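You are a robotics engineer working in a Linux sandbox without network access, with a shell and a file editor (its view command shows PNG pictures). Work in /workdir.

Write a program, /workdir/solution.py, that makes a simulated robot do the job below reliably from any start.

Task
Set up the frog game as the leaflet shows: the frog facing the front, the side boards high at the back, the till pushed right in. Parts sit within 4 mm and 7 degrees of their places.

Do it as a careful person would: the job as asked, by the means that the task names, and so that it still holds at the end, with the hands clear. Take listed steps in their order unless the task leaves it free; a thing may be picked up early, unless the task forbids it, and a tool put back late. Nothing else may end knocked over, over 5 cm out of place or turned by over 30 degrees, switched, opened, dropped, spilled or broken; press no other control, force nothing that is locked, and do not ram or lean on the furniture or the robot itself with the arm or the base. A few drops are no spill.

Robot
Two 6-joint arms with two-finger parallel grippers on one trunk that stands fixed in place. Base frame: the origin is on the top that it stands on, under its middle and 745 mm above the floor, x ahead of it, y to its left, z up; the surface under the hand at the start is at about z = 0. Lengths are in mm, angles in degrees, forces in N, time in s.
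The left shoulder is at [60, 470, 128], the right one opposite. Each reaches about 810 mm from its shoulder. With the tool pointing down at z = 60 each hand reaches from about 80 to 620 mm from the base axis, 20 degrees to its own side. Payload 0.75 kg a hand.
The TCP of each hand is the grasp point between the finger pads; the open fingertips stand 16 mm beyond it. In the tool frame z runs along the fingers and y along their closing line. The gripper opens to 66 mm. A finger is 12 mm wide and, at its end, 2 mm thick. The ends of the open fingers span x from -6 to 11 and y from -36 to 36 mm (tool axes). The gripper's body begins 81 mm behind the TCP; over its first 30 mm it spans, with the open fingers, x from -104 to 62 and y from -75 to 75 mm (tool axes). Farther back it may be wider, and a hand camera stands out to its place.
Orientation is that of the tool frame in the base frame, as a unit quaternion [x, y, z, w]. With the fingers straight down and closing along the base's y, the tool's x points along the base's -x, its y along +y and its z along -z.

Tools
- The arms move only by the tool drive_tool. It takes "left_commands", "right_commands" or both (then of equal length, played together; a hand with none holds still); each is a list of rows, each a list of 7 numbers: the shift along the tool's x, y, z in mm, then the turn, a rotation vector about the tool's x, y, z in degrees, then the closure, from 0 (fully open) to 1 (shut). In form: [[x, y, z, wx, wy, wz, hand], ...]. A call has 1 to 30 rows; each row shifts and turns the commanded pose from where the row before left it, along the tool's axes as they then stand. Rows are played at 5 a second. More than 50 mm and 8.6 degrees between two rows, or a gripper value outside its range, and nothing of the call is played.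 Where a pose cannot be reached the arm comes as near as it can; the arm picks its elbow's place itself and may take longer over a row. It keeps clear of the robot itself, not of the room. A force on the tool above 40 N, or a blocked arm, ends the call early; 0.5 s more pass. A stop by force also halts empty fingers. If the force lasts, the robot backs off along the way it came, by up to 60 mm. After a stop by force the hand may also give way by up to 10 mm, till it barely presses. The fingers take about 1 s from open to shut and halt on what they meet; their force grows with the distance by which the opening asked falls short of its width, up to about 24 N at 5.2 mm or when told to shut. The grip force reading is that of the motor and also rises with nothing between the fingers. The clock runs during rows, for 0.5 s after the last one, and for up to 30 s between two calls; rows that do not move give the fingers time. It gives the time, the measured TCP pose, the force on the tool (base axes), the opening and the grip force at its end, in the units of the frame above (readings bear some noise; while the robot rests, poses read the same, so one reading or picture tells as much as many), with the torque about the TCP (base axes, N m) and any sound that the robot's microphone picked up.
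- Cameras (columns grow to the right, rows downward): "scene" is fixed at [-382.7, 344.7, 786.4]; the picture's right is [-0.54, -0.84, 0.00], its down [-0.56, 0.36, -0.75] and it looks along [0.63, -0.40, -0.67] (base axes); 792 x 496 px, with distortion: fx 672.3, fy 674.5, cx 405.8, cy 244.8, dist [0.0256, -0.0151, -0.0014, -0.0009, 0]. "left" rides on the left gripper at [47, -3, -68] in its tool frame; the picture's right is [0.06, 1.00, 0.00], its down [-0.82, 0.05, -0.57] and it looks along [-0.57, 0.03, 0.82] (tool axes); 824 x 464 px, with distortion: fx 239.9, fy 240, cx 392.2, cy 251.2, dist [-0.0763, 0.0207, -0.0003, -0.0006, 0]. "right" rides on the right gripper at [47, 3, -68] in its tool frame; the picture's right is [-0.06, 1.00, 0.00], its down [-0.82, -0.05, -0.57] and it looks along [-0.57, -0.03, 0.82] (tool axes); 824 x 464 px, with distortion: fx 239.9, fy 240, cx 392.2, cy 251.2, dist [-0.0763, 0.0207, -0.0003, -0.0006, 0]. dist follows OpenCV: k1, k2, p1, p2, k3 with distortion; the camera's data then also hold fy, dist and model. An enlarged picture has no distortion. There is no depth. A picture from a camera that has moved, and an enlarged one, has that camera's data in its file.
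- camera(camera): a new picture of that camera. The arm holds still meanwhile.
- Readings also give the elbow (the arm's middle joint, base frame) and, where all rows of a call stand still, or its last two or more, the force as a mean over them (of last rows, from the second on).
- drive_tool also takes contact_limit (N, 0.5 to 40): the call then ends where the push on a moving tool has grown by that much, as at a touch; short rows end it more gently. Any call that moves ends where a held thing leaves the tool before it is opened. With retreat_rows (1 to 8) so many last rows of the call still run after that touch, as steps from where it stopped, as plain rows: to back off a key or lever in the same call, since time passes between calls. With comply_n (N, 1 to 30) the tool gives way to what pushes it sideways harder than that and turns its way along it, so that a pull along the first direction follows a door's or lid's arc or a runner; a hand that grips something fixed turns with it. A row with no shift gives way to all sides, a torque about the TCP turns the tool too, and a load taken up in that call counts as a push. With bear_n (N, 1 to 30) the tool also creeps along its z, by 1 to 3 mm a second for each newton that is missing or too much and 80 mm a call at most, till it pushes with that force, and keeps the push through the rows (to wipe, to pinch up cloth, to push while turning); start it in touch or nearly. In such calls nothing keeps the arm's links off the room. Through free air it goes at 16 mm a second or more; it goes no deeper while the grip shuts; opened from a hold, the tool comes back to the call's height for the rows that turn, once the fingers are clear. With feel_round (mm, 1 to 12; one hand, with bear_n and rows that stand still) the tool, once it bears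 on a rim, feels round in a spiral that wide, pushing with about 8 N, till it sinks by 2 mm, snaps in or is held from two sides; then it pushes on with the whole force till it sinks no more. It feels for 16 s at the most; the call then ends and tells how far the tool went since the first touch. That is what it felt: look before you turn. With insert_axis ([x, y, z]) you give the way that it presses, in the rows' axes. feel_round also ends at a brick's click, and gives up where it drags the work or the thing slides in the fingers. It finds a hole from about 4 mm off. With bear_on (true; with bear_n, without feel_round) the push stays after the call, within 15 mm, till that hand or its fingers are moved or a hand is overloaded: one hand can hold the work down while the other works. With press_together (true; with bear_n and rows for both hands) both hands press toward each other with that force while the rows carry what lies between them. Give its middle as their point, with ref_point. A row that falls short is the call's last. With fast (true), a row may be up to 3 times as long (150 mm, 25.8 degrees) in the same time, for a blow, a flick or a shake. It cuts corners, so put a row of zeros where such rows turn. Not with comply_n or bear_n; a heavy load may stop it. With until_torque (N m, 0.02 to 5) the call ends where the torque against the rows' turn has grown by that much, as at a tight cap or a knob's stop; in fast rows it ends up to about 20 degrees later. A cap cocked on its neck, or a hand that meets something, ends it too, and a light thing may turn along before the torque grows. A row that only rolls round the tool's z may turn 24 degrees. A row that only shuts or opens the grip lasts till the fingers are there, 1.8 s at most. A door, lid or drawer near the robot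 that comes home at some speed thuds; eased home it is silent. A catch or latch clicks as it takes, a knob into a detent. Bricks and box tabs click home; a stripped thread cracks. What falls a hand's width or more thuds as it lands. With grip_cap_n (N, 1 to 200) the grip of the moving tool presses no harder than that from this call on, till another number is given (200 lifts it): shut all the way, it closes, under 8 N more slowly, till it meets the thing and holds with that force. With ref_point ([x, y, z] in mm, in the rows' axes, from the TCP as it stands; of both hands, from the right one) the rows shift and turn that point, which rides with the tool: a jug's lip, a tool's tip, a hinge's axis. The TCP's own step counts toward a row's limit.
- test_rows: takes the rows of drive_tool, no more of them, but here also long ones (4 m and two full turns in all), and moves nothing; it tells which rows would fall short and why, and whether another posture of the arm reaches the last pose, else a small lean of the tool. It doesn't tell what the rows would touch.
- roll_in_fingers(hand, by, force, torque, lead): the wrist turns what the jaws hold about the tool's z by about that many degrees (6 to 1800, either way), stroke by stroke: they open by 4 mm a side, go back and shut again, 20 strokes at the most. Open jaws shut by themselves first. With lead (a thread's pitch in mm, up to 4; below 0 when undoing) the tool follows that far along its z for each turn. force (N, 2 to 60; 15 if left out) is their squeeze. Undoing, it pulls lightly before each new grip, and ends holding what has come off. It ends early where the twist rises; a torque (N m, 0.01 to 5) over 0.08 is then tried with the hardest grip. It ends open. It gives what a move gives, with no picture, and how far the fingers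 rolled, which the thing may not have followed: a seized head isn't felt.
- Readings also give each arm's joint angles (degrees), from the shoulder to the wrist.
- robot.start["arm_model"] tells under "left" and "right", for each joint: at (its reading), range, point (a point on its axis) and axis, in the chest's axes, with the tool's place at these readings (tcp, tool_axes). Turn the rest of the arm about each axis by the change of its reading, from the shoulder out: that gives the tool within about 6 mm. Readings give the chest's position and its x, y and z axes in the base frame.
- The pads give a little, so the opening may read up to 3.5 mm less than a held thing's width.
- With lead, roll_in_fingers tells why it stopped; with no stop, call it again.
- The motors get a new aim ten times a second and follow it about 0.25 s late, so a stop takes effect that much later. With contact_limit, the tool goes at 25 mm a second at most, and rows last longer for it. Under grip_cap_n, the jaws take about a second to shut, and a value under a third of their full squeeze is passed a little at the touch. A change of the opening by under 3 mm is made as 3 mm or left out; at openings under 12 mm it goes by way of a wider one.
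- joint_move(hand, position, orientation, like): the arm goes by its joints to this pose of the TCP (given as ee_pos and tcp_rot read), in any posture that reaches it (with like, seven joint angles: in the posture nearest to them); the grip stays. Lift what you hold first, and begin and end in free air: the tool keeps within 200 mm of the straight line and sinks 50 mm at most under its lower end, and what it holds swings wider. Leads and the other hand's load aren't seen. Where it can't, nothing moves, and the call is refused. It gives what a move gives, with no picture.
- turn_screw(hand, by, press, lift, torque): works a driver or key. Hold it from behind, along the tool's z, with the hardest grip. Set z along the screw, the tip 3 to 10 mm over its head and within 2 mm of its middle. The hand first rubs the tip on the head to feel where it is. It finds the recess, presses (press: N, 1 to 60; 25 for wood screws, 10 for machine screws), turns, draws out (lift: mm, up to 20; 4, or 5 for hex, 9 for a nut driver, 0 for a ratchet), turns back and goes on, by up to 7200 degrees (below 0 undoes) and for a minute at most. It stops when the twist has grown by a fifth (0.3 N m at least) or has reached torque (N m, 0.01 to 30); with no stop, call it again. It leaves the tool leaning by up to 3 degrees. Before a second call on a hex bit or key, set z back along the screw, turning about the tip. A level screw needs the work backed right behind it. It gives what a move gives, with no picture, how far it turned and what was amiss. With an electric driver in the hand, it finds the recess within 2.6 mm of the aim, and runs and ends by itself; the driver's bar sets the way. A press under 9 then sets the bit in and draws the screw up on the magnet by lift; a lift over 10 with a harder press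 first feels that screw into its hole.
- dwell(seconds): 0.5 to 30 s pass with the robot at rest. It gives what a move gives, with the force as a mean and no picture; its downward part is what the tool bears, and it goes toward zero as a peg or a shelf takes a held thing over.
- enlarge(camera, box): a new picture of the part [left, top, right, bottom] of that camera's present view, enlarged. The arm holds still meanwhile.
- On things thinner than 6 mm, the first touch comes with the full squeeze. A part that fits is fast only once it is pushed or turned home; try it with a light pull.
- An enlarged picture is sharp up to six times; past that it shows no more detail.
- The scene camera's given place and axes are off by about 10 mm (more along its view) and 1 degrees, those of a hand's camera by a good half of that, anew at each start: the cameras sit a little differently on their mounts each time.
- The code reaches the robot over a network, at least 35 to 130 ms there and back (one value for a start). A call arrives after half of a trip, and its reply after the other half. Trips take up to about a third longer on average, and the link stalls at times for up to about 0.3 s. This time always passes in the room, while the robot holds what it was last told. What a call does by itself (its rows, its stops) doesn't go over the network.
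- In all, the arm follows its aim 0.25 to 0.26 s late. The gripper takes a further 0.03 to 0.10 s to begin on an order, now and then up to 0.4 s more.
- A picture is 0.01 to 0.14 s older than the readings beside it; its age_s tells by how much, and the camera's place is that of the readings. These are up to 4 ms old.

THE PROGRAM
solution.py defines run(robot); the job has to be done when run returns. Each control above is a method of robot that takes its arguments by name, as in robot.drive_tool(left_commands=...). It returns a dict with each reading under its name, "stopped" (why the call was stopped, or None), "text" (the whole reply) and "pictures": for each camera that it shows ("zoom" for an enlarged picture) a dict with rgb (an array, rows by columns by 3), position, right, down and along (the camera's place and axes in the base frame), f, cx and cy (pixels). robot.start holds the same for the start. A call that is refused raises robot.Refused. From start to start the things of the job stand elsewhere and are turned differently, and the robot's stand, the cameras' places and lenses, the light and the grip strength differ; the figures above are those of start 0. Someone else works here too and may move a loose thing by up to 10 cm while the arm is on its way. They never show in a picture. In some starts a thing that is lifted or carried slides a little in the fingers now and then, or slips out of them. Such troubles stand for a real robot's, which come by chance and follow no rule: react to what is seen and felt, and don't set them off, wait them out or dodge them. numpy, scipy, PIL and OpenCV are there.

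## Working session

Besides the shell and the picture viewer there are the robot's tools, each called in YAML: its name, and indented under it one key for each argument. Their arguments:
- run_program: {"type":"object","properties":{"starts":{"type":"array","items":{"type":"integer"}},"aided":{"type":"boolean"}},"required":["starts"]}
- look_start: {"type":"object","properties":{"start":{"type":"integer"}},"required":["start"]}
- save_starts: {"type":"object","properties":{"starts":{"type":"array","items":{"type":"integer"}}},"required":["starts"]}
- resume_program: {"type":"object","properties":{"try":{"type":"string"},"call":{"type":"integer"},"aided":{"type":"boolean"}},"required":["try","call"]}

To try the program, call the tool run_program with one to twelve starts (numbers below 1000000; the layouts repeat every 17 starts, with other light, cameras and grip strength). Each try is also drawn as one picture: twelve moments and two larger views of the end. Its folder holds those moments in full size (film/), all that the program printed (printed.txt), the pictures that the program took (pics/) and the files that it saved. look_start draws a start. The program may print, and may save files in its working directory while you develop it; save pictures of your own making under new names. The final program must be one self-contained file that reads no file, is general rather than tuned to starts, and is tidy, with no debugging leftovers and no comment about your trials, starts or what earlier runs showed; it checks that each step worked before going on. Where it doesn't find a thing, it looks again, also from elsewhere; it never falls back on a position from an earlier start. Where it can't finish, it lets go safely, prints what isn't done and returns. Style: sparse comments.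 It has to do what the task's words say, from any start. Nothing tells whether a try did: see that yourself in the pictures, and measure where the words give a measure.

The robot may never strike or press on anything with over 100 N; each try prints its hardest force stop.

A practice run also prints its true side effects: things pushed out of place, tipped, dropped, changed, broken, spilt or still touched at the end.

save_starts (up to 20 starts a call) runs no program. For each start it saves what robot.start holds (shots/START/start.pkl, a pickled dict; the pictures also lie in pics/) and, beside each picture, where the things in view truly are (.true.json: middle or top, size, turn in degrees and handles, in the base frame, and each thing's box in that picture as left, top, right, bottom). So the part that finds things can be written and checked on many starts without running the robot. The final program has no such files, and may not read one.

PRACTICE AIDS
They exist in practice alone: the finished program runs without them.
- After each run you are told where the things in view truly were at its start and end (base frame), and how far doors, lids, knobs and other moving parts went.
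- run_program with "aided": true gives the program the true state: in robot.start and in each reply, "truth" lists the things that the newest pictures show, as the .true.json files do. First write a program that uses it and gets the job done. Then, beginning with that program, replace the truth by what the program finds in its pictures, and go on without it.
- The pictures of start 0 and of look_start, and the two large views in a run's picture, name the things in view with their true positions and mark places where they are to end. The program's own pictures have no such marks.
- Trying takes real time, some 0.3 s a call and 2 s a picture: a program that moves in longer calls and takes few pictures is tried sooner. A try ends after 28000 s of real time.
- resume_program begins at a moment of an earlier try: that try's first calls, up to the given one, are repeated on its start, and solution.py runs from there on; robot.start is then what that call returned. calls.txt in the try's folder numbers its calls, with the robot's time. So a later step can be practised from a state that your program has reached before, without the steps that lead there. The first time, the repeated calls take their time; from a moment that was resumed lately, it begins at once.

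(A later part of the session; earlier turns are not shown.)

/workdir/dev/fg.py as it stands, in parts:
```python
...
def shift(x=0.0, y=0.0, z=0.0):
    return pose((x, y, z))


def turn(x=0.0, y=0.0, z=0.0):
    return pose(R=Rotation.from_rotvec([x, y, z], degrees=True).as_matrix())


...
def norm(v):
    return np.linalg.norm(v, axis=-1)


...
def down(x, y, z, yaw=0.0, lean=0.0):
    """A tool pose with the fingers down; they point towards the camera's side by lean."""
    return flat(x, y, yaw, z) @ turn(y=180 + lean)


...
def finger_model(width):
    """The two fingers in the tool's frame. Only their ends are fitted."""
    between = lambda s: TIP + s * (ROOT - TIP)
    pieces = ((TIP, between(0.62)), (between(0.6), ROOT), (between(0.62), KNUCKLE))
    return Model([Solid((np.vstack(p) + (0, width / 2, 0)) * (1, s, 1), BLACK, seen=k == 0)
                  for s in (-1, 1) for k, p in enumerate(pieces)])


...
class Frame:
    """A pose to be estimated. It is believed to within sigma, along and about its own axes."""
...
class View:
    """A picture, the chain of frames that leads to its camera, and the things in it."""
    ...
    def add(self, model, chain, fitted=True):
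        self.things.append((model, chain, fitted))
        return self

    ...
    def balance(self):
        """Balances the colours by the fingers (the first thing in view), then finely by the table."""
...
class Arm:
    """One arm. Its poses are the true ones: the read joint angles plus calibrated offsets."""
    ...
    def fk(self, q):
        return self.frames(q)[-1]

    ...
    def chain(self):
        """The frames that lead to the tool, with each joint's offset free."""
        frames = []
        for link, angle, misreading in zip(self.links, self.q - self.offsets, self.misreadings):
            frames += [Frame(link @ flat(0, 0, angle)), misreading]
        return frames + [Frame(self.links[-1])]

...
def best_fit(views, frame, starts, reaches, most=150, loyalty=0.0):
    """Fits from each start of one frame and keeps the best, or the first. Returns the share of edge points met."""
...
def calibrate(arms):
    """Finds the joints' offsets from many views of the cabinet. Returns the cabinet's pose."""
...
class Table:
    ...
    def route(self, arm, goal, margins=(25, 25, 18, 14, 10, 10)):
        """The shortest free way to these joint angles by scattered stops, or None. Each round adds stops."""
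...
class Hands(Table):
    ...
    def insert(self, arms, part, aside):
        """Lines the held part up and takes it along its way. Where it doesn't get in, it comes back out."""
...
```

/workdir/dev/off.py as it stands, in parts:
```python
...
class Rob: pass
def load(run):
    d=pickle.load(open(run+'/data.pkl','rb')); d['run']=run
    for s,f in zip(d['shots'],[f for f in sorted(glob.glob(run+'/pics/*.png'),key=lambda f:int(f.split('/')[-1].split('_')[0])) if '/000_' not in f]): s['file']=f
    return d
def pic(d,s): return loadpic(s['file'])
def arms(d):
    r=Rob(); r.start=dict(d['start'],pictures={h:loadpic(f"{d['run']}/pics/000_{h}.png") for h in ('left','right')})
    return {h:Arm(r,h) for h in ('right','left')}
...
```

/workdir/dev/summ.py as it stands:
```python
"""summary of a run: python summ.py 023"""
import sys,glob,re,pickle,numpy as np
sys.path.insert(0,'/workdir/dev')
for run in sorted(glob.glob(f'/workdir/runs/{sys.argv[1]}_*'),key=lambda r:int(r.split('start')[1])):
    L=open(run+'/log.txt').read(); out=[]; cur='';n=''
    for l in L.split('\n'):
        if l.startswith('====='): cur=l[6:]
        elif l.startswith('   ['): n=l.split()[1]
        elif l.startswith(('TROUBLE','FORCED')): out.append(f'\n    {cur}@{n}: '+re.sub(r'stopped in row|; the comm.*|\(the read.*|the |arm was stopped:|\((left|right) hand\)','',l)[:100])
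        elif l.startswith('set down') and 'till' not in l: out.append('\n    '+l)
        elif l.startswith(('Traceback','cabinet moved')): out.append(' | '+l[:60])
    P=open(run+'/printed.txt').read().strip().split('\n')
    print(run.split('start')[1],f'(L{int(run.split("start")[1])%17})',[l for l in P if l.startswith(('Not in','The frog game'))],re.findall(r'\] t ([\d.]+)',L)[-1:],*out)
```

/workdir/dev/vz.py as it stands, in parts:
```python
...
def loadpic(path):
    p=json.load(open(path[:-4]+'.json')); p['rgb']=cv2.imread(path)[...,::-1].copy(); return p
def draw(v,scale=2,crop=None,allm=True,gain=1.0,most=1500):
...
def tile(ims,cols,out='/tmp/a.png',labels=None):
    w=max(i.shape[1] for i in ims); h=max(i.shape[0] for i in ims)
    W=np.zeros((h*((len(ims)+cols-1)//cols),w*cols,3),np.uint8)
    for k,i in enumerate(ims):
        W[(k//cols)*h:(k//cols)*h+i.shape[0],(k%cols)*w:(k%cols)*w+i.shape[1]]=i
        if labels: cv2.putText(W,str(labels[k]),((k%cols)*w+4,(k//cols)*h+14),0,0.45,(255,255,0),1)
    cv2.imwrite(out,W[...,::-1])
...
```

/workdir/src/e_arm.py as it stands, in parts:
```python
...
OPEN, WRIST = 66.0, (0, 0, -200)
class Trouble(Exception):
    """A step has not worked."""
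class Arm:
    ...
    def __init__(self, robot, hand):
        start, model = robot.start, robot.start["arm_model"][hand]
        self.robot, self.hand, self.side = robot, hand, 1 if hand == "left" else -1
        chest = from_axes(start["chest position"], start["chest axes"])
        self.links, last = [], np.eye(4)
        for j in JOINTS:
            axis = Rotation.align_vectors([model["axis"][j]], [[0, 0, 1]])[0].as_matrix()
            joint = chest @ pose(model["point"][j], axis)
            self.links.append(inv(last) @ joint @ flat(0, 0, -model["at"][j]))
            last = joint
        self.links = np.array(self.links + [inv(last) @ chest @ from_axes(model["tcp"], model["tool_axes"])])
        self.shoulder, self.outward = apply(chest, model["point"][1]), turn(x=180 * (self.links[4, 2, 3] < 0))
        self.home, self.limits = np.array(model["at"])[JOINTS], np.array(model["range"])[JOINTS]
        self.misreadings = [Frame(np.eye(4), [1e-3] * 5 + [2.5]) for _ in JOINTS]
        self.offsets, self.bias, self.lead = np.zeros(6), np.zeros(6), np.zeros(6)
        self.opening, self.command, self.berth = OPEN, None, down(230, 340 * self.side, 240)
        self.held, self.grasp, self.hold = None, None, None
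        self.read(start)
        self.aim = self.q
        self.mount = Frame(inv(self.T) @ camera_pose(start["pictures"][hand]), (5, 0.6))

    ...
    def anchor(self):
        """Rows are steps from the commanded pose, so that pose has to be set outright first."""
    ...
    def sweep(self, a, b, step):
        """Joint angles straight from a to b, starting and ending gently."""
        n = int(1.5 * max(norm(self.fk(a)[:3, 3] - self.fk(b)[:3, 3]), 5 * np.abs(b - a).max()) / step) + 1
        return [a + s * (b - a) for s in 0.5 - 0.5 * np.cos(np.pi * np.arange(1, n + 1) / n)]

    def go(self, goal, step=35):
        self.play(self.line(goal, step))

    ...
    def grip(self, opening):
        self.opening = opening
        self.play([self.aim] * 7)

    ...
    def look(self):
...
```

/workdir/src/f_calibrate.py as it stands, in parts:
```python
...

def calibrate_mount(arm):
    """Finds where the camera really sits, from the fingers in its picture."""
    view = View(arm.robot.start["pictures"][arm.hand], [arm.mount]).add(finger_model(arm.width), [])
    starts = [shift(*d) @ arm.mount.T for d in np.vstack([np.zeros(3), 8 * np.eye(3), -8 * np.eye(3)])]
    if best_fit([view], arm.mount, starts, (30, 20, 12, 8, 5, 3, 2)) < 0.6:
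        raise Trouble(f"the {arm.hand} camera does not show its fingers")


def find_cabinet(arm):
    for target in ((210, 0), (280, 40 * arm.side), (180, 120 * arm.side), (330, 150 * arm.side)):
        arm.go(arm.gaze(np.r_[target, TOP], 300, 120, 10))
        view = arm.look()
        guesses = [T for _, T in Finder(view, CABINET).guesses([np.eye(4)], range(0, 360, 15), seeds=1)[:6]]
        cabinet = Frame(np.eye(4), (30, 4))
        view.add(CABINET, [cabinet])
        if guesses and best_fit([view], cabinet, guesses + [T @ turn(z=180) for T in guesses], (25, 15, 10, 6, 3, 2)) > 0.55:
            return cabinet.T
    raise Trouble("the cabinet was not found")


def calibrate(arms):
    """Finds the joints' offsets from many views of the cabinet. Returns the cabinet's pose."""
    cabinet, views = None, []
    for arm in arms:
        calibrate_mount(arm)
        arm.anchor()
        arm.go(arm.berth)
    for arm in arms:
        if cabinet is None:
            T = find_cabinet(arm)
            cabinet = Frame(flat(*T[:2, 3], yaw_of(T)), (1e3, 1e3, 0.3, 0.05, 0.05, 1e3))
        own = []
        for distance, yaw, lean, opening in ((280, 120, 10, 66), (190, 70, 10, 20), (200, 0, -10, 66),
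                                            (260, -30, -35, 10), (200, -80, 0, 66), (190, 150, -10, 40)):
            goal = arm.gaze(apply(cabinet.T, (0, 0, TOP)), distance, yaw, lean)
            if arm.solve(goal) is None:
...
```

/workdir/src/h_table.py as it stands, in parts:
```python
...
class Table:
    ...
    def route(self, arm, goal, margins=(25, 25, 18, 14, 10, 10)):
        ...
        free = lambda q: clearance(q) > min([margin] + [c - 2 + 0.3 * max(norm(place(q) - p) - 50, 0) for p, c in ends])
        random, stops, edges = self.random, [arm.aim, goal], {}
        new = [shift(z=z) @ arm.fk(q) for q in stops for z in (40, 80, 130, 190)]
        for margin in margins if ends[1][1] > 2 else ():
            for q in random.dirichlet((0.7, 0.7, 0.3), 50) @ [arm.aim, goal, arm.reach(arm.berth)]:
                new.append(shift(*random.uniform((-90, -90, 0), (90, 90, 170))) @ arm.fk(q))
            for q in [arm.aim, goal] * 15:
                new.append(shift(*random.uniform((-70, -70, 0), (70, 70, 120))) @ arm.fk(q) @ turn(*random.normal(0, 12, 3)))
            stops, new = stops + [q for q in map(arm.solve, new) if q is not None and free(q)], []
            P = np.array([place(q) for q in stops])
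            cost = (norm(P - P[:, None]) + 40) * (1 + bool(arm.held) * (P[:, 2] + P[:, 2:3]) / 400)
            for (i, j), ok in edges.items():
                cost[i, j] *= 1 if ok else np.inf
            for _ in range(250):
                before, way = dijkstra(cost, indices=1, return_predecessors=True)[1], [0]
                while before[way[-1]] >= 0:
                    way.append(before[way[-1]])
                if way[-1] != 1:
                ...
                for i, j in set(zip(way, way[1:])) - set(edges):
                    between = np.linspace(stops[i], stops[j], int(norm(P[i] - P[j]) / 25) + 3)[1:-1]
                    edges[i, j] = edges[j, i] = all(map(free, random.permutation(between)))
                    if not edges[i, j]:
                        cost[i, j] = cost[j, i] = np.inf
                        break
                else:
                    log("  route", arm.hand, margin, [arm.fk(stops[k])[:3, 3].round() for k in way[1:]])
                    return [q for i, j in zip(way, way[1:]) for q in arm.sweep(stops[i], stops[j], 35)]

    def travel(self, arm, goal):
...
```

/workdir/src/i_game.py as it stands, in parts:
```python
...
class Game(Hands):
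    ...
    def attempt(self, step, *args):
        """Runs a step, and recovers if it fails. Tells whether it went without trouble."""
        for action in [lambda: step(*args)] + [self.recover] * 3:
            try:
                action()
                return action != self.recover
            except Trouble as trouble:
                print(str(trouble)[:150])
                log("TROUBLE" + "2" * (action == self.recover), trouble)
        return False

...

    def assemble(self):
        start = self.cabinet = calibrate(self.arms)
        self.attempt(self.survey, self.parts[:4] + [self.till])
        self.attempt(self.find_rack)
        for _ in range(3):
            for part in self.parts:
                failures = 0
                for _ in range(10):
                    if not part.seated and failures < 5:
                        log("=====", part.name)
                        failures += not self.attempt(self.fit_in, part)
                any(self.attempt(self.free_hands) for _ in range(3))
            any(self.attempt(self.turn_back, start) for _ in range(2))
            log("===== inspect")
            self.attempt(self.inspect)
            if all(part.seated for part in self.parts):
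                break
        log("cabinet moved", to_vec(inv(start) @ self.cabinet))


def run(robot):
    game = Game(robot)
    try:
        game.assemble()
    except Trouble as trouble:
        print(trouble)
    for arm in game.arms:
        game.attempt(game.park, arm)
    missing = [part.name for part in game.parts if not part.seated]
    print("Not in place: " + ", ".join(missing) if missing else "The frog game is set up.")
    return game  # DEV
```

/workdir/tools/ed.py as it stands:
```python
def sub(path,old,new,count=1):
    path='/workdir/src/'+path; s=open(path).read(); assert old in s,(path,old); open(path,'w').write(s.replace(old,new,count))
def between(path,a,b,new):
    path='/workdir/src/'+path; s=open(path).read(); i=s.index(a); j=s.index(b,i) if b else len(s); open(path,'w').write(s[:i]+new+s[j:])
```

```bash
cd /workdir/dev; cat > mount.py <<'EOF'
"""mount calibration over all start pictures"""
from off import *
import os
base=pickle.load(open('/workdir/shots/0/start.pkl','rb'))
dirs={}
for r in sorted(glob.glob('/workdir/runs/0[12]*_start*')):
    if os.path.exists(r+'/data.pkl') and os.path.exists(r+'/pics/000_left.png'): dirs[r.split('start')[1]]=r
for r in glob.glob('/workdir/shots/*'): dirs[r.split('/')[-1]]=r
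res=[]
for k,r in sorted(dirs.items(),key=lambda i:int(i[0])):
    R=Rob()
    if 'shots' in r: R.start=pickle.load(open(r+'/start.pkl','rb'))
    else:
        d=pickle.load(open(r+'/data.pkl','rb'))
        if 'start' not in d: continue
        R.start=dict(d['start'],pictures={h:loadpic(f"{r}/pics/000_{h}.png") for h in ('left','right')})
    out=[]
    for h in ('left','right'):
        for bal in (0,1):
            arm=Arm(R,h); m0=arm.mount.T.copy()
            v=View(R.start['pictures'][h],[Frame(arm.T),Frame(arm.mount.T)]); v.add(finger_model(arm.width),v.chain[:1],False)
            if bal: v.balance()
            v.chain,v.things=[arm.mount],[(finger_model(arm.width),[],True)]
            starts=[shift(*d)@arm.mount.T for d in np.vstack([np.zeros(3),8*np.eye(3),-8*np.eye(3)])]
            s=best_fit([v],arm.mount,starts,(30,20,12,8,5,3,2))
            out.append((s,arm.mount.T[:3,3]-m0[:3,3]))
    print(k,' '.join(f'{s:.2f}' for s,_ in out),out[1][1],out[3][1],'diff %.1f %.1f'%(norm(out[0][1]-out[1][1]),norm(out[2][1]-out[3][1])),flush=True)
EOF
time python mount.py > /tmp/mount.txt; wc -l /tmp/mount.txt; awk '{m=$2; for(i=3;i<=5;i++) if($i<m) m=$i; if (m<0.85 || $NF>1.0 || $(NF-1)>1.0) print}' /tmp/mount.txt; head -5 /tmp/mount.txt
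```

```text
88 /tmp/mount.txt
14 0.91 0.90 0.81 0.81 [-3.15 -7.8  -3.13] [-0.53 -6.37 -4.26] diff 0.0 0.2
108 0.85 0.87 0.85 0.45 [-3.8   2.62 -4.76] [-6.09 -4.84  6.33] diff 0.0 4.2
126 0.87 0.84 0.91 0.91 [-6.18 -2.89  0.74] [-1.98  0.76  3.45] diff 0.1 0.0
516 0.91 0.92 0.49 0.92 [-2.53  3.71 10.6 ] [ 2.35 -2.45 -9.22] diff 0.1 0.2
533 0.92 0.91 0.82 0.72 [-1.98  3.11 -2.73] [-12.07  -6.03   8.22] diff 0.4 0.1
0 0.92 0.92 0.92 0.91 [-5.13  6.63  5.76] [-2.32 -2.36 10.1 ] diff 0.0 0.2
1 0.91 0.91 0.92 0.92 [0.95 4.31 8.4 ] [ 3.67 -2.46 -3.85] diff 0.1 0.2
2 0.88 0.89 0.91 0.91 [-6.27 -1.48  9.13] [ 0.67 -5.51 -3.16] diff 0.1 0.1
3 0.92 0.92 0.90 0.90 [-0.8  -0.   -0.61] [-0.48 -1.97 -0.95] diff 0.0 0.0
4 0.88 0.90 0.86 0.92 [-4.97 -2.46 -2.21] [ 1.67  1.84 -6.44] diff 0.1 0.2
real	1m4.331s
user	1m3.845s
sys	0m0.288s
```

```bash
cd /workdir/dev; cat > /tmp/m2.py <<'EOF'
import sys; sys.path.insert(0,'/workdir/dev')
from off import *
ims=[]
for r in [glob.glob('/workdir/runs/*_start108')[-1],'/workdir/runs/024_start533','/workdir/runs/024_start516']:
    d=pickle.load(open(r+'/data.pkl','rb')); R=Rob(); R.start=dict(d['start'],pictures={h:loadpic(f"{r}/pics/000_{h}.png") for h in ('left','right')})
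    h='right'; arm=Arm(R,h); m0=arm.mount.T.copy()
    for k in range(3):
        v=View(R.start['pictures'][h],[Frame(arm.T),Frame(arm.mount.T)]); v.add(finger_model(arm.width),v.chain[:1],False)
        raw=v.rgb.mean((0,1)); v.balance(); g=v.rgb.mean((0,1))/raw
        if k==0: ims.append(draw(v,0.8))
        v.chain,v.things=[arm.mount],[(finger_model(arm.width),[],True)]
        starts=[shift(*d)@arm.mount.T for d in np.vstack([np.zeros(3),8*np.eye(3),-8*np.eye(3)])]
        s=best_fit([v],arm.mount,starts,(30,20,12,8,5,3,2))
        print(r,k,g,s,arm.mount.T[:3,3]-m0[:3,3])
        if k==0: ims.append(draw(v,0.8))
tile(ims,2)
EOF
python /tmp/m2.py
```

```text
/workdir/runs/015_start108 0 [1.2  1.27 1.34] 0.45323741007194246 [-6.09 -4.84  6.33]
/workdir/runs/015_start108 1 [1.18 1.24 1.3 ] 0.732824427480916 [-6.66 -4.85  2.21]
/workdir/runs/015_start108 2 [1.16 1.22 1.28] 0.7368421052631579 [-6.6  -4.88  2.22]
/workdir/runs/024_start533 0 [1.37 1.28 1.21] 0.7210884353741498 [-12.07  -6.03   8.22]
/workdir/runs/024_start533 1 [1.37 1.28 1.21] 0.7094594594594594 [-11.91  -5.9    8.33]
/workdir/runs/024_start533 2 [1.37 1.28 1.22] 0.7114093959731543 [-11.84  -5.82   8.34]
/workdir/runs/024_start516 0 [1.17 1.42 1.67] 0.9235668789808917 [ 2.35 -2.45 -9.22]
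/workdir/runs/024_start516 1 [1.17 1.41 1.66] 0.9230769230769231 [ 2.28 -2.33 -9.29]
/workdir/runs/024_start516 2 [1.17 1.41 1.66] 0.9235668789808917 [ 2.29 -2.28 -9.32]
```

View /tmp/a.png

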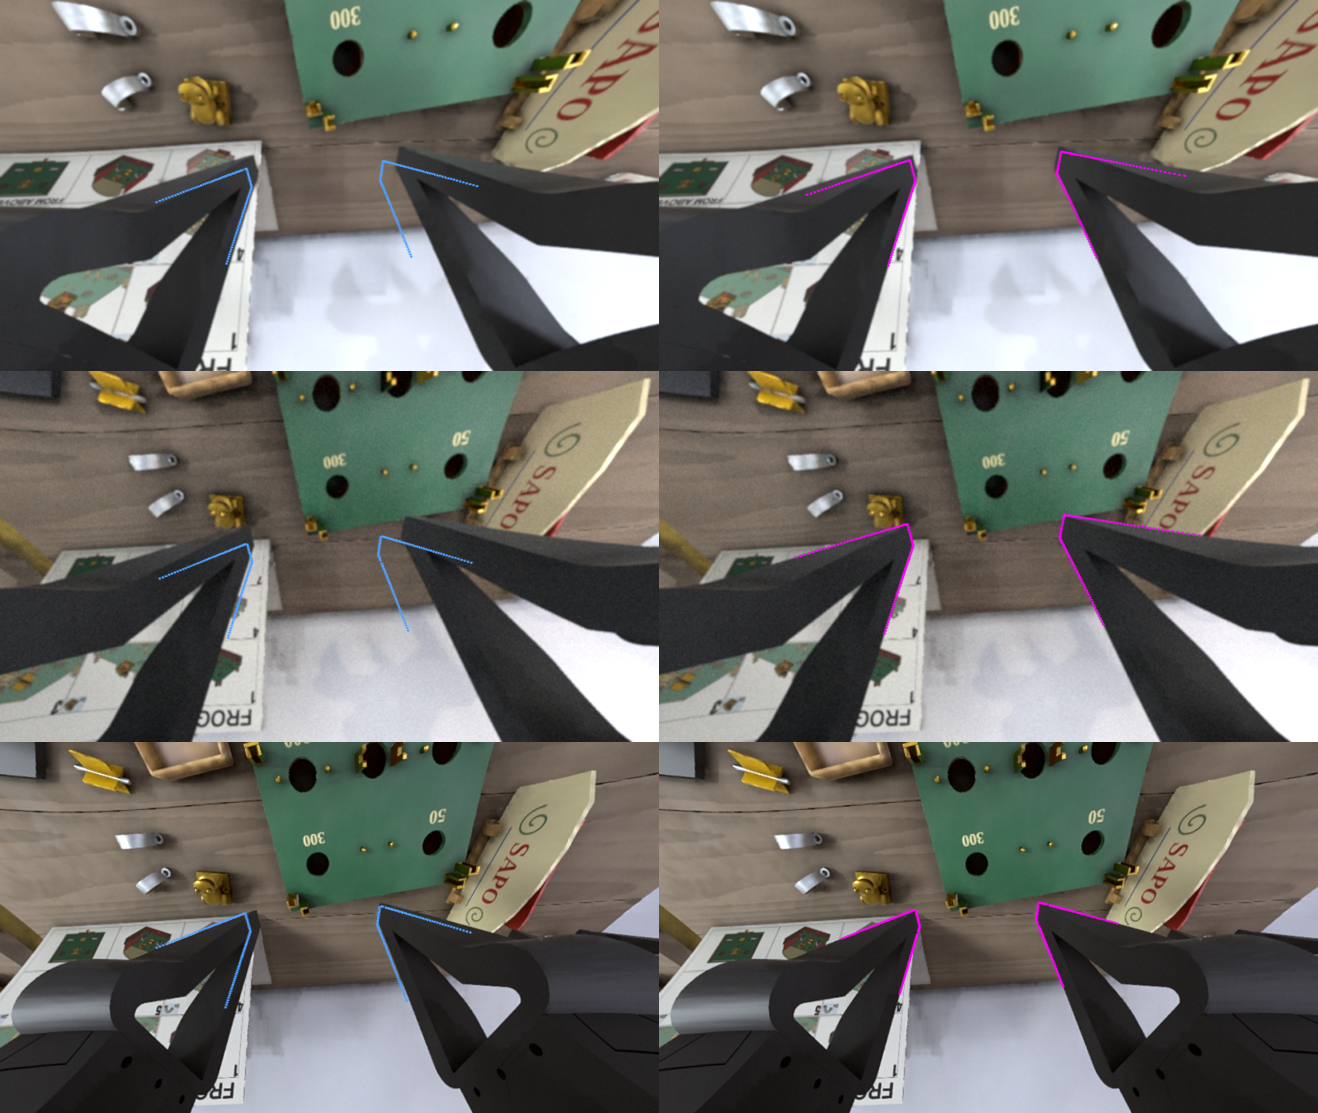

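```bash
cd /workdir/dev; cat > mount2.py <<'EOF'
"""mount calibration from several openings"""
from off import *
import os
for r in sorted(glob.glob('/workdir/runs/02[234]_start*'))+[glob.glob('/workdir/runs/*_start108')[-1]]:
    d=load(r)
    if len(d['shots'])<10: continue
    A=arms(d); out=[]
    for h in ('left','right'):
        arm=A[h]; S=[s for s in d['shots'] if s['hand']==h][:8]
        pick=[min(S,key=lambda s:abs(s['width']-w)) for w in (66,20,10)]
        views=[]; o=''
        for s in pick:
            v=View(pic(d,s),[Frame(s['T']),Frame(arm.mount.T)]); v.add(finger_model(s['width']),v.chain[:1],False); v.balance()
            v.chain,v.things=[arm.mount],[(finger_model(s['width']),[],True)]; views.append(v)
            starts=[shift(*e)@arm.mount.T for e in np.vstack([np.zeros(3),8*np.eye(3),-8*np.eye(3)])]
            sh=best_fit(views,arm.mount,starts,(30,20,12,8,5,3,2))
            o+=' %.2f/%.1f'%(sh,norm(arm.mount.T[:3,3]-d['mounts'][h][:3,3])) if 'mounts' in d else ' %.2f %s'%(sh,arm.mount.T[:3,3])
        out.append(o)
    print(r.split('/')[-1],' |'.join(out),flush=True)
EOF
time python mount2.py
```

```text
022_start306  0.89/0.3 0.93/0.3 0.88/0.6 | 0.81/0.7 0.88/0.3 0.81/0.3
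022_start324  0.92/0.5 0.90/0.3 0.90/0.3 | 0.90/0.4 0.91/0.2 0.87/0.3
022_start342  0.87/0.7 0.91/0.2 0.90/0.2 | 0.86/0.3 0.90/0.1 0.85/0.3
022_start360  0.90/0.3 0.92/0.2 0.87/0.1 | 0.89/0.8 0.90/0.3 0.92/0.3
022_start378  0.89/0.6 0.89/0.2 0.89/0.2 | 0.91/0.5 0.90/0.2 0.89/0.1
022_start396  0.91/0.3 0.83/0.2 0.84/0.2 | 0.91/0.3 0.93/0.2 0.91/0.5
022_start414  0.89/0.4 0.93/0.2 0.87/0.3 | 0.85/0.5 0.89/0.1 0.88/0.4
022_start432  0.87/0.2 0.93/0.3 0.89/0.6 | 0.86/0.5 0.92/0.2 0.88/0.5
023_start500  0.89/0.6 0.92/0.1 0.89/0.3 | 0.74/0.4 0.85/0.2 0.87/0.3
023_start501  0.85/0.7 0.90/0.3 0.82/0.4 | 0.61/0.7 0.76/0.2 0.78/0.4
023_start502  0.85/0.6 0.89/0.2 0.88/0.0 | 0.88/0.9 0.90/0.4 0.88/0.5
023_start503  0.89/0.5 0.82/0.1 0.85/0.3 | 0.91/0.2 0.86/0.1 0.87/0.3
023_start504  0.91/0.5 0.94/0.2 0.91/0.1 | 0.88/0.3 0.92/0.1 0.94/0.2
023_start505  0.91/0.6 0.92/0.3 0.88/0.3 | 0.85/0.7 0.89/0.2 0.88/0.3
023_start506  0.91/0.2 0.91/0.2 0.89/0.5 | 0.90/0.3 0.89/0.2 0.87/0.1
023_start507  0.86/0.7 0.89/0.3 0.88/0.2 | 0.90/0.2 0.94/0.2 0.90/0.5
023_start508  0.71/0.6 0.81/0.2 0.82/0.3 | 0.74/0.9 0.83/0.2 0.85/0.2
023_start509  0.89/0.4 0.88/0.2 0.88/0.4 | 0.84/0.6 0.89/0.4 0.88/0.8
023_start510  0.91/0.6 0.89/0.4 0.86/0.1 | 0.81/0.2 0.87/0.2 0.90/0.2
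023_start511  0.91/0.4 0.90/0.2 0.90/0.3 | 0.91/0.2 0.91/0.2 0.89/0.3
024_start512  0.90/0.3 0.91/0.1 0.94/0.3 | 0.88/0.5 0.92/0.2 0.93/0.4
024_start513  0.87/0.8 0.88/0.3 0.87/0.5 | 0.90/0.5 0.89/0.4 0.93/0.2
024_start514  0.90/0.2 0.91/0.2 0.90/0.5 | 0.84/0.4 0.92/0.3 0.92/0.4
024_start515  0.89/0.5 0.87/0.3 0.88/0.5 | 0.88/0.4 0.84/0.2 0.87/0.3
024_start520  0.89/0.2 0.91/0.0 0.90/0.1 | 0.87/0.3 0.90/0.2 0.89/0.4
024_start523  0.89/0.3 0.90/0.3 0.89/0.2 | 0.85/0.5 0.91/0.3 0.89/0.3
024_start529  0.89/0.2 0.91/0.1 0.88/0.4 | 0.89/0.7 0.92/0.2 0.93/0.6
024_start530  0.88/0.3 0.89/0.1 0.81/0.3 | 0.88/0.3 0.90/0.1 0.89/0.5
024_start531  0.88/0.4 0.90/0.0 0.86/0.2 | 0.86/0.3 0.89/0.1 0.87/0.6
024_start532  0.89/0.5 0.86/0.2 0.84/0.1 | 0.88/0.2 0.89/0.1 0.90/0.5
024_start533  0.87/0.5 0.90/0.1 0.86/0.1 | 0.47/5.8 0.42/4.6 0.63/0.1
015_start108  0.50/11.1 0.85/0.3 0.84/0.2 | 0.45/6.7 0.39/4.3 0.62/0.7
real	1m7.994s
user	1m7.236s
sys	0m0.378s
```

```bash
cd /workdir; cat > /tmp/e.py <<'EOF'
from ed import *
between('f_calibrate.py','def calibrate_mount(arm):','def find_cabinet(arm):','''def calibrate_mount(arm):
    """Finds where the camera really sits, from the fingers in its pictures."""
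    views = []
    for yaw, enough in ((0, 0.75), (60, 0.65), (-60, 0.5)):
        arm.go(arm.berth @ turn(z=yaw))
        for opening in (10, 30, OPEN):
            arm.grip(opening)
            view = arm.look()
            view.chain, view.things = [arm.mount], [(finger_model(arm.width), [], True)]
            views.append(view)
            starts = [shift(*d) @ arm.mount.T for d in np.r_[[(0, 0, 0)], 8 * np.eye(3), -8 * np.eye(3)]]
            share = best_fit(views, arm.mount, starts, (30, 20, 12, 8, 5, 3, 2))
        log("mount", arm.hand, share, arm.mount.T[:3, 3])
        if share > enough:
            return
    raise Trouble(f"the {arm.hand} camera does not show its fingers")


''')
sub('f_calibrate.py','''        calibrate_mount(arm)
        arm.anchor()
        arm.go(arm.berth)
''','''        arm.anchor()
        calibrate_mount(arm)
''')
sub('e_arm.py','''self.opening, self.command, self.berth = OPEN, None, down(230, 340 * self.side, 240)''','''self.opening, self.berth = OPEN, down(230, 340 * self.side, 240)''')
sub('e_arm.py','''        self.aim = self.q
        self.mount''','''        self.aim, self.command = self.q, self.T
        self.mount''')
EOF
cat tools/ed.py; PYTHONPATH=tools python /tmp/e.py; grep -n -A22 "def calibrate_mount" src/f_calibrate.py; cd dev; python summ.py 024
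```

```text
def sub(path,old,new,count=1):
    path='/workdir/src/'+path; s=open(path).read(); assert old in s,(path,old); open(path,'w').write(s.replace(old,new,count))
def between(path,a,b,new):
    path='/workdir/src/'+path; s=open(path).read(); i=s.index(a); j=s.index(b,i) if b else len(s); open(path,'w').write(s[:i]+new+s[j:])
52:def calibrate_mount(arm):
53-    """Finds where the camera really sits, from the fingers in its pictures."""
54-    views = []
55-    for yaw, enough in ((0, 0.75), (60, 0.65), (-60, 0.5)):
56-        arm.go(arm.berth @ turn(z=yaw))
57-        for opening in (10, 30, OPEN):
58-            arm.grip(opening)
59-            view = arm.look()
60-            view.chain, view.things = [arm.mount], [(finger_model(arm.width), [], True)]
61-            views.append(view)
62-            starts = [shift(*d) @ arm.mount.T for d in np.r_[[(0, 0, 0)], 8 * np.eye(3), -8 * np.eye(3)]]
63-            share = best_fit(views, arm.mount, starts, (30, 20, 12, 8, 5, 3, 2))
64-        log("mount", arm.hand, share, arm.mount.T[:3, 3])
65-        if share > enough:
66-            return
67-    raise Trouble(f"the {arm.hand} camera does not show its fingers")
68-
69-
70-def find_cabinet(arm):
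71-    for target in ((210, 0), (280, 40 * arm.side), (180, 120 * arm.side), (330, 150 * arm.side)):
72-        arm.go(arm.gaze(np.r_[target, TOP], 300, 120, 10))
73-        view = arm.look()
74-        guesses = [T for _, T in Finder(view, CABINET).guesses([np.eye(4)], range(0, 360, 15), seeds=1)[:6]]
512 (L2) ['The frog game is set up.'] ['945.5']  | cabinet moved [ 6.52 12.18 -0.28 -0.01  0.02  5.56]
513 (L3) ['The frog game is set up.'] ['1189.0']  | cabinet moved [17.74 22.81  0.49  0.03  0.03 10.94]
514 (L4) ['The frog game is set up.'] ['1390.1'] 
    right side board@545: TROUBLE right side board does not go in 
    till@781: TROUBLE left arm has no free way 
    till@781: TROUBLE2 left arm has no free way 
    till@781: TROUBLE2 left arm has no free way 
    till@781: TROUBLE2 left arm has no free way 
    till@781: TROUBLE left arm has no free way 
    till@781: TROUBLE2 left arm has no free way 
    till@781: TROUBLE2 left arm has no free way 
    till@781: TROUBLE2 left arm has no free way  | cabinet moved [20.99 30.26 -0.22  0.02 -0.   14.62]
515 (L5) ['The frog game is set up.'] ['1309.7'] 
    till@710: TROUBLE till does not go in  | cabinet moved [16.07 21.8  -0.    0.02 -0.06 10.34]
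516 (L6) [] []  | Traceback (most recent call last):
520 (L10) ['The frog game is set up.'] ['3468.2'] 
    frog@81: TROUBLE frog is not where it was 
    till@705: TROUBLE till does not go in 
    till@722: TROUBLE right   8 : held thing left tool 
    till@885: TROUBLE till does not go in 
    till@901: TROUBLE right   7 : held thing left tool 
    till@1064: TROUBLE till does not go in 
    till@1240: TROUBLE till does not go in 
    till@1394: TROUBLE till does not go in 
    till@1525: TROUBLE till does not go in 
    till@1672: TROUBLE till does not go in 
    till@1810: TROUBLE till does not go in 
    till@2002: TROUBLE till does not go in 
    till@2155: TROUBLE till does not go in  | cabinet moved [15.73 23.01  0.1   0.07  0.04 11.71]
523 (L13) ['The frog game is set up.'] ['1154.3']  | cabinet moved [22.42 23.57 -0.63 -0.05 -0.04 13.15]
529 (L2) ['The frog game is set up.'] ['1353.2'] 
    right side board@502: TROUBLE right side board does not go in  | cabinet moved [ 9.46  9.43 -0.35 -0.01 -0.02  5.41]
530 (L3) ['The frog game is set up.'] ['1235.0']  | cabinet moved [18.39 26.94 -0.04  0.04  0.04 12.75]
531 (L4) ['The frog game is set up.'] ['1314.0'] 
    paddle wheel@108: TROUBLE paddle wheel is not where it was 
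    till@576: TROUBLE right   7 : held thing left tool  | cabinet moved [21.09 32.69 -0.28 -0.04 -0.03 15.09]
532 (L5) ['The frog game is set up.'] ['1442.2'] 
    back board@249: TROUBLE left   6 : held thing left tool 
    till@739: TROUBLE till does not go in  | cabinet moved [15.56 21.45  0.2   0.03 -0.01 10.41]
533 (L6) ['The frog game is set up.'] ['1091.0'] 
    paddle wheel@118: TROUBLE right  out of reach  | cabinet moved [22.77 31.58  0.05  0.03 -0.14 15.99]
```

```bash
cd /workdir; grep -n "781" runs/024_start514/log.txt | head; n=$(grep -n "TROUBLE the left arm has no free" runs/024_start514/log.txt | head -1 | cut -d: -f1); sed -n "$((n-32)),$((n+40))p" runs/024_start514/log.txt | cut -c1-220
```

```text
626:   [ 781 sight ] t 1182.0
lined up [ 0.75  0.15 -0.94  0.74  0.18 -0.63] (0, 0)
sight [(0.9, 93), (0.78, 219), (0.23, 60)] cab [-1.73  1.29 -0.67  0.54] slip [-0.13  0.04  0.19  0.04  0.27  0.06]
   [ 742 sight ] t 1132.4
   [ 744 sight ] t 1132.4
step [-0.4  -2.32  0.99 -0.31 -3.18  1.4 ] [-0.8 -3.6  0. ]
sight [(0.87, 98), (0.67, 178), (0.32, 59)] cab [-0.16 -0.45 -0.19  0.15] slip [-0.16  0.04  0.08  0.21  0.37 -0.15]
   [ 747 sight ] t 1136.6
   [ 749 sight ] t 1136.6
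step [-1.27 -1.82 -1.7  -1.48 -0.02 -1.1 ] [-1.3 -0.1  3.3]
sight [(0.82, 107), (0.8, 153), (0.23, 53)] cab [-0.43 -0.28  0.17  0.12] slip [ 0.16  0.03 -1.12  0.02 -0.19 -0.47]
   [ 752 sight ] t 1140.8
   [ 754 sight ] t 1140.8
step [-3.11 -1.01  2.14 -3.35  1.06  1.5 ] [-0.8  7.9 -3.3]
sight [(0.82, 102), (0.71, 168), (0.25, 53)] cab [-0.45  0.12  0.34  0.16] slip [-0.19 -0.05  0.15  0.29  0.1  -0.62]
   [ 757 sight ] t 1144.7
   [ 759 sight ] t 1144.7
step [-3.08 -2.77  0.96 -3.56  1.09  0.17] [-1.1  6.1 -0.6]
sight [(0.71, 82), (0.78, 161), (0.26, 53)] cab [ 1.94 -1.99  0.62 -0.41] slip [ 0.28  0.13 -0.68  0.1  -0.19  0.73]
   [ 762 sight ] t 1150.0
   [ 764 sight ] t 1150.0
step [-0.4   1.31 -0.02 -0.41  0.89 -0.46] [-0.8 -2.3 -0.2]
sight [(0.77, 81), (0.84, 134), (0.58, 43)] cab [ 1.22  1.39 -0.35 -0.72] slip [-0.14 -0.02  0.51  0.13  0.42  0.25]
   [ 767 sight ] t 1155.5
   [ 769 sight ] t 1155.5
step [ 0.84 -1.88  0.05  0.83 -1.23  0.56] [-1.6 -5.4 -1. ]
  route right 25 [array([  95., -152.,  161.]), array([  62., -125.,   93.])]
pushed [-2.19 -0.4  -0.6  -0.05 -0.6  -0.55] [-3.2 -6.3  0.6] -2.27
sight [(0.63, 156), (0.75, 122), (0.83, 82)] cab [ 0.88 -1.5   0.07  0.3 ] slip [ 0.26  2.25 -0.3  -0.76  2.17  0.21]
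   [ 779 sight ] t 1182.0
   [ 781 sight ] t 1182.0
sits till [-0.04 -0.19  0.49 -0.11  0.15 -3.3 ]
===== till
TROUBLE the left arm has no free way
  route right 25 [array([ 230., -340.,  240.])]
TROUBLE2 the left arm has no free way
TROUBLE2 the left arm has no free way
TROUBLE2 the left arm has no free way
===== till
TROUBLE the left arm has no free way
TROUBLE2 the left arm has no free way
TROUBLE2 the left arm has no free way
TROUBLE2 the left arm has no free way
===== till
  route left 25 [array([-116.,   85.,  259.]), array([164., 367., 334.]), array([230., 340., 240.])]
  watch left -21.18 160 25
  route left 25 [array([136., -20., 203.])]
  route right 25 [array([ 115., -158.,  136.]), array([  93., -119.,   93.])]
pushed [-0.52  0.5  -1.03 -0.25 -0.39 -0.53] [-1.9 -6.1  2. ] -0.84
sight [(0.82, 132), (0.89, 116), (0.97, 29)] cab [-0.2  -0.01  0.16  0.05] slip [ 0.83  1.07  0.13 -0.08  0.37  0.08]
   [ 820 sight ] t 1347.3
   [ 822 sight ] t 1347.3
sits till [ 0.72  0.16  0.33  0.72  0.29 -0.31]
===== inspect
  route right 25 [array([ 125., -251.,  172.]), array([ 230., -340.,  240.])]
  route left 25 [array([230., 340., 240.])]
  watch right -52.45 40 -15
  route right 25 [array([160., -96., 260.])]
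  watch left -44.19 100 25
  route left 25 [array([275.,  14., 262.])]
sight [(0.85, 139), (0.87, 201), (0.0, 0)] cab [ 1.    1.04 -0.59 -0.05] slip [ 0.32 -0.93 -0.95 -0.46  0.26 -0.03]
   [ 829 sight ] t 1373.2
   [ 831 sight ] t 1373.2
sits frog [ 0.43 -0.15 -0.8   0.42  0.05 -0.83]
sight [(0.86, 145), (0.9, 175), (0.0, 0)] cab [0.08 0.24 0.13 0.02] slip [-0.96 -1.24 -0.05 -2.    0.2   0.06]
   [ 833 sight ] t 1376.0
   [ 835 sight ] t 1376.0
sits paddle wheel [ 1.88  0.35 -0.48  1.88  0.37 -0.65]
sight [(0.83, 142), (0.6, 202), (0.0, 0)] cab [-0.48  0.31 -0.07 -0.04] slip [ 0.28 -0.31 -0.32 -0.7   0.18 -0.39]
   [ 837 sight ] t 1378.8
   [ 839 sight ] t 1378.8
sits left bridge [ 0.26 -0.18 -0.28  0.26  0.08 -0.44]
sight [(0.85, 141), (0.57, 266), (0.0, 0)] cab [ 0.07 -0.02 -0.03  0.02] slip [-0.62  0.21 -0.28  0.38  0.99 -0.03]
   [ 841 sight ] t 1381.6
```

```bash
cd /workdir; n=$(grep -n "TROUBLE the left arm has no free" runs/024_start514/log.txt | head -1 | cut -d: -f1); sed -n "$((n-70)),$((n-32))p" runs/024_start514/log.txt | cut -c1-220 | grep -v "^sight\|\[ 7"; cd dev; cat > /tmp/a.py <<'EOF'
import sys; sys.path.insert(0,'/workdir/dev')
from off import *
d=load('/workdir/runs/024_start514'); A=arms(d)
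for m in d['moves']:
    if m[0]=='left' and 715<m[1]<800: print(m[1],m[2],A['left'].fk(m[2])[:3,3])
EOF
python /tmp/a.py; ls /workdir/runs/024_start514/film
```

```text
   [ 694 sight ] t 1043.0
turned 7 [205.59 -46.84] -86.77 [-1.9  5.7 -5. ] [-5.16  0.06 -0.22]
   [ 697 sight ] t 1048.9
   [ 699 sight ] t 1048.9
turned 7 [214.97 -53.37] -82.3 [-3.4  7.9 -4.1] [-8.29 -0.18 -0.46]
turned 7 [226.29 -60.2 ] -77.06 [-8.9 -9.1 -1.2] [-7.72 -2.03 -0.52]
turned 1 [227.46 -60.71] -76.6 [-9.4 -7.2  0.5] [-8.82 -1.55 -0.51]
plan till 28.81 right [17.86 -4.   35.15] [ -15.69   -0.   -179.32] 8
  route left 25 [array([230., 340., 240.])]
  route right 25 [array([ 221., -356.,  100.])]
refit till 0.9 [ 1.91 -0.08 -0.24 -0.   -0.01 -0.31]
  approach [-0.56 -1.13  0.49]
refit till 0.87 [-0.48  0.02 -0.05  0.02 -0.02  0.11]
grasp off [-1.28 -0.02  2.65 -0.16 -0.09  0.08] width 7.2
  watch left -64.82 80 -50
  watch left -56.35 100 -50
  route left 10 [array([145., 366., 251.]), array([-67.,  84., 175.]), array([-93.,  18., 139.])]
  route right 25 [array([ 115., -328.,  163.]), array([  57., -185.,  185.]), array([  32., -133.,   81.])]
  approach [ 0.87 -2.47 -2.03  0.81 -2.48 -0.72]
  approach [-0.23 -0.61  0.07 -0.14 -0.58 -0.18]
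lined up [ 0.75  0.15 -0.94  0.74  0.18 -0.63] (0, 0)
717 [ 37.45 -27.49 114.04   0.    93.48  37.42] [230.05 340.07 240.  ]
728 [122.09  50.99  39.61 -40.39 121.61 122.16] [-93.14  17.96 139.11]
786 [122.09  50.99  39.61 -40.39 121.61 122.16] [-93.14  17.96 139.11]
792 [122.09  50.99  39.61 -40.39 121.61 122.16] [-93.14  17.96 139.11]
796 [122.09  50.99  39.61 -40.39 121.61 122.16] [-93.14  17.96 139.11]
00_0s.png
01_37s.png
02_94s.png
03_141s.png
04_206s.png
05_334s.png
06_468s.png
07_722s.png
08_845s.png
09_991s.png
10_1239s.png
11_1398s.png
```

```bash
cd /workdir; cat > /tmp/e.py <<'EOF'
from ed import *
sub('e_arm.py','''        self.held, self.grasp, self.hold = None, None, None
''','''        self.held, self.grasp, self.hold, self.trail = None, None, None, []
''')
sub('h_table.py','''            stops, new = stops + [q for q in map(arm.solve, new) if q is not None and free(q)], []
''','''            stops, new = stops + [q for q in [*map(arm.solve, new), *arm.trail] if q is not None and free(q)], []
''')
sub('h_table.py','''                    return [q for i, j in zip(way, way[1:]) for q in arm.sweep(stops[i], stops[j], 35)]
''','''                    arm.trail = arm.trail[-4:] + [stops[k] for k in way[:-1]]
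                    return [q for i, j in zip(way, way[1:]) for q in arm.sweep(stops[i], stops[j], 35)]
''')
sub('i_game.py','''            except Trouble as trouble:
                print(str(trouble)[:150])
''','''            except (Trouble, ValueError, self.left.robot.Refused) as trouble:
                print(str(trouble)[:150])
                log("" if isinstance(trouble, Trouble) else __import__("traceback").format_exc())
''')
between('i_game.py','    def assemble(self):','        self.attempt(self.survey','''    def get_bearings(self):
        self.cabinet = calibrate(self.arms)

    def assemble(self):
        if not any(self.attempt(self.get_bearings) for _ in range(2)):
            return
        start = self.cabinet
''')
sub('i_game.py','''    try:
        game.assemble()
    except Trouble as trouble:
        print(trouble)
''','''    game.assemble()
''')
EOF
PYTHONPATH=tools python /tmp/e.py; ./build.sh; cd dev; sed -n 1,60p sim.py; (time python sim.py 0) 2>&1 | tail -30
```

```text
"""kinematic dry run: no vision, perfect arms; tests planning"""
from off import *
import time
class Fake:
    Refused=RuntimeError
    def __init__(s,start): s.start=start
def dry(d,verbose=False):
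    r=Fake(dict(d['start'],pictures={h:loadpic(f"{d['run']}/pics/000_{h}.png") for h in ('left','right')}))
    g=Game(r); fg.log=(lambda *a: print(*[np.round(x,1) if isinstance(x,(float,np.floating)) else x for x in a])) if verbose else (lambda *a: None)
    for a in (g.left,g.right):
        def play(path,a=a):
            if len(path): a.aim=a.q=path[-1]
            a.T=a.fk(a.q); a.width=a.opening if a.opening or a.grasp is None else a.grasp.width
        a.play=play; a.play([a.solve(a.berth)]); a.offsets=d['offsets'][a.hand] if 'offsets' in d else a.offsets
    def sight(arms,part=None,**k):
        if part and arms[0].held: part.T=arms[0].T@arms[0].hold
        elif part: part.T=g.cabinet@part.seat
    g.sight=sight; g.refit=lambda arm,part: None
    return g
def setup(g,T):
    """T: list of (name,model,pose)"""
    by=lambda m:[t[2] for t in T if t[1] is m]
    g.cabinet=by(CABINET)[0]; P=g.parts
    P[0].T=by(FROG)[0]; P[1].T=by(WHEEL)[0]; P[2].T,P[3].T=by(BRIDGE); g.till.T=by(TILL)[0]
    g.rack=by(BACK)[0]@inv(P[4].rest)
    for p in g.boards: p.T=g.rack@p.rest
    g.leaflet=flat(420,-230,0)
    for p in P: p.lost=False
if __name__=='__main__':
    for run in ([a for a in sys.argv[1:] if len(a)>2] or RUNS[int(sys.argv[1])::2]):
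        d=load(run); g=dry(d,len(sys.argv[1])>2); setup(g,truths(d)); t=time.time(); out=[]; c0=g.cabinet
        PL=[]; lg=fg.log; fg.log=lambda *a:(lg(*a),PL.append(f'{a[2]:.0f}{a[3][0]}{a[6]}') if a[0]=='plan' else PL.append(a[0]) if a[0] in ('meeting','set down','post') else 0)
        for p in g.parts:
            fg.log('=====',p.name)
            try:
                for _ in range(5):
                    if not p.seated: g.fit_in(p)
                assert p.seated
                if p is g.till: g.turn_back(c0); g.inspect(); PL.append(to_vec(inv(c0)@g.cabinet).round())
            except Trouble as e:
                import traceback; out.append(f'{p.name}: {e} @'+'>'.join(f'{f.name}:{f.lineno}' for f in traceback.extract_tb(e.__traceback__)[2:]))
                for a in (g.left,g.right): a.held=None; a.play([a.solve(a.berth)])
                p.T=g.cabinet@p.seat; p.seated=True
        print(run[-12:],round(time.time()-t),*PL,out,flush=True)
s/014_start1 27 1r54 7r58 4r18 28r18 5l6 129l6 meeting 13r6 1l6 post 21r8 [ 6. 13.  0. -0.  0. 13.] []
015_start126 20 22r54 7r58 4r18 1r18 8l6 129l6 meeting 13r6 1l6 post 28r8 [ 7. 15.  0. -0.  0. 15.] []
015_start162 46 1r54 7r58 6r18 1r18 8l6 129l6 meeting 13r6 1l6 110r8 set down post 23r8 [ 8. 18.  0. -0.  0. 18.] []
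015_start180 28 6r54 9r58 1r18 1r18 7l6 129l6 meeting 13r6 1l6 110r8 set down post 21r8 [ 7. 15. -0.  0.  0. 15.] []
015_start216 29 1r54 6r58 3r18 8r18 4l6 129l6 meeting 13r6 1l6 110r8 set down post 21r8 [ 8. 16.  0.  0.  0. 16.] []
/015_start54 30 7r54 7r58 4r18 0r18 11l6 129l6 meeting 14r6 1l6 post 21r8 post [ 9. 21. -0.  0.  0. 20.] []
/015_start90 29 2r54 6r58 1r18 10r18 7l6 129l6 meeting 13r6 1l6 post 110r8 set down 23r8 [ 7. 14. -0.  0.  0. 14.] []

real	3m32.328s
user	4m45.375s
sys	0m0.213s
```

```bash
cd /workdir
cp -r src dev/bak/src_ctx8a; cat solution.py
```

```text
import sys; sys.path.insert(0,'/workdir/dev')
from rec import main as run
```

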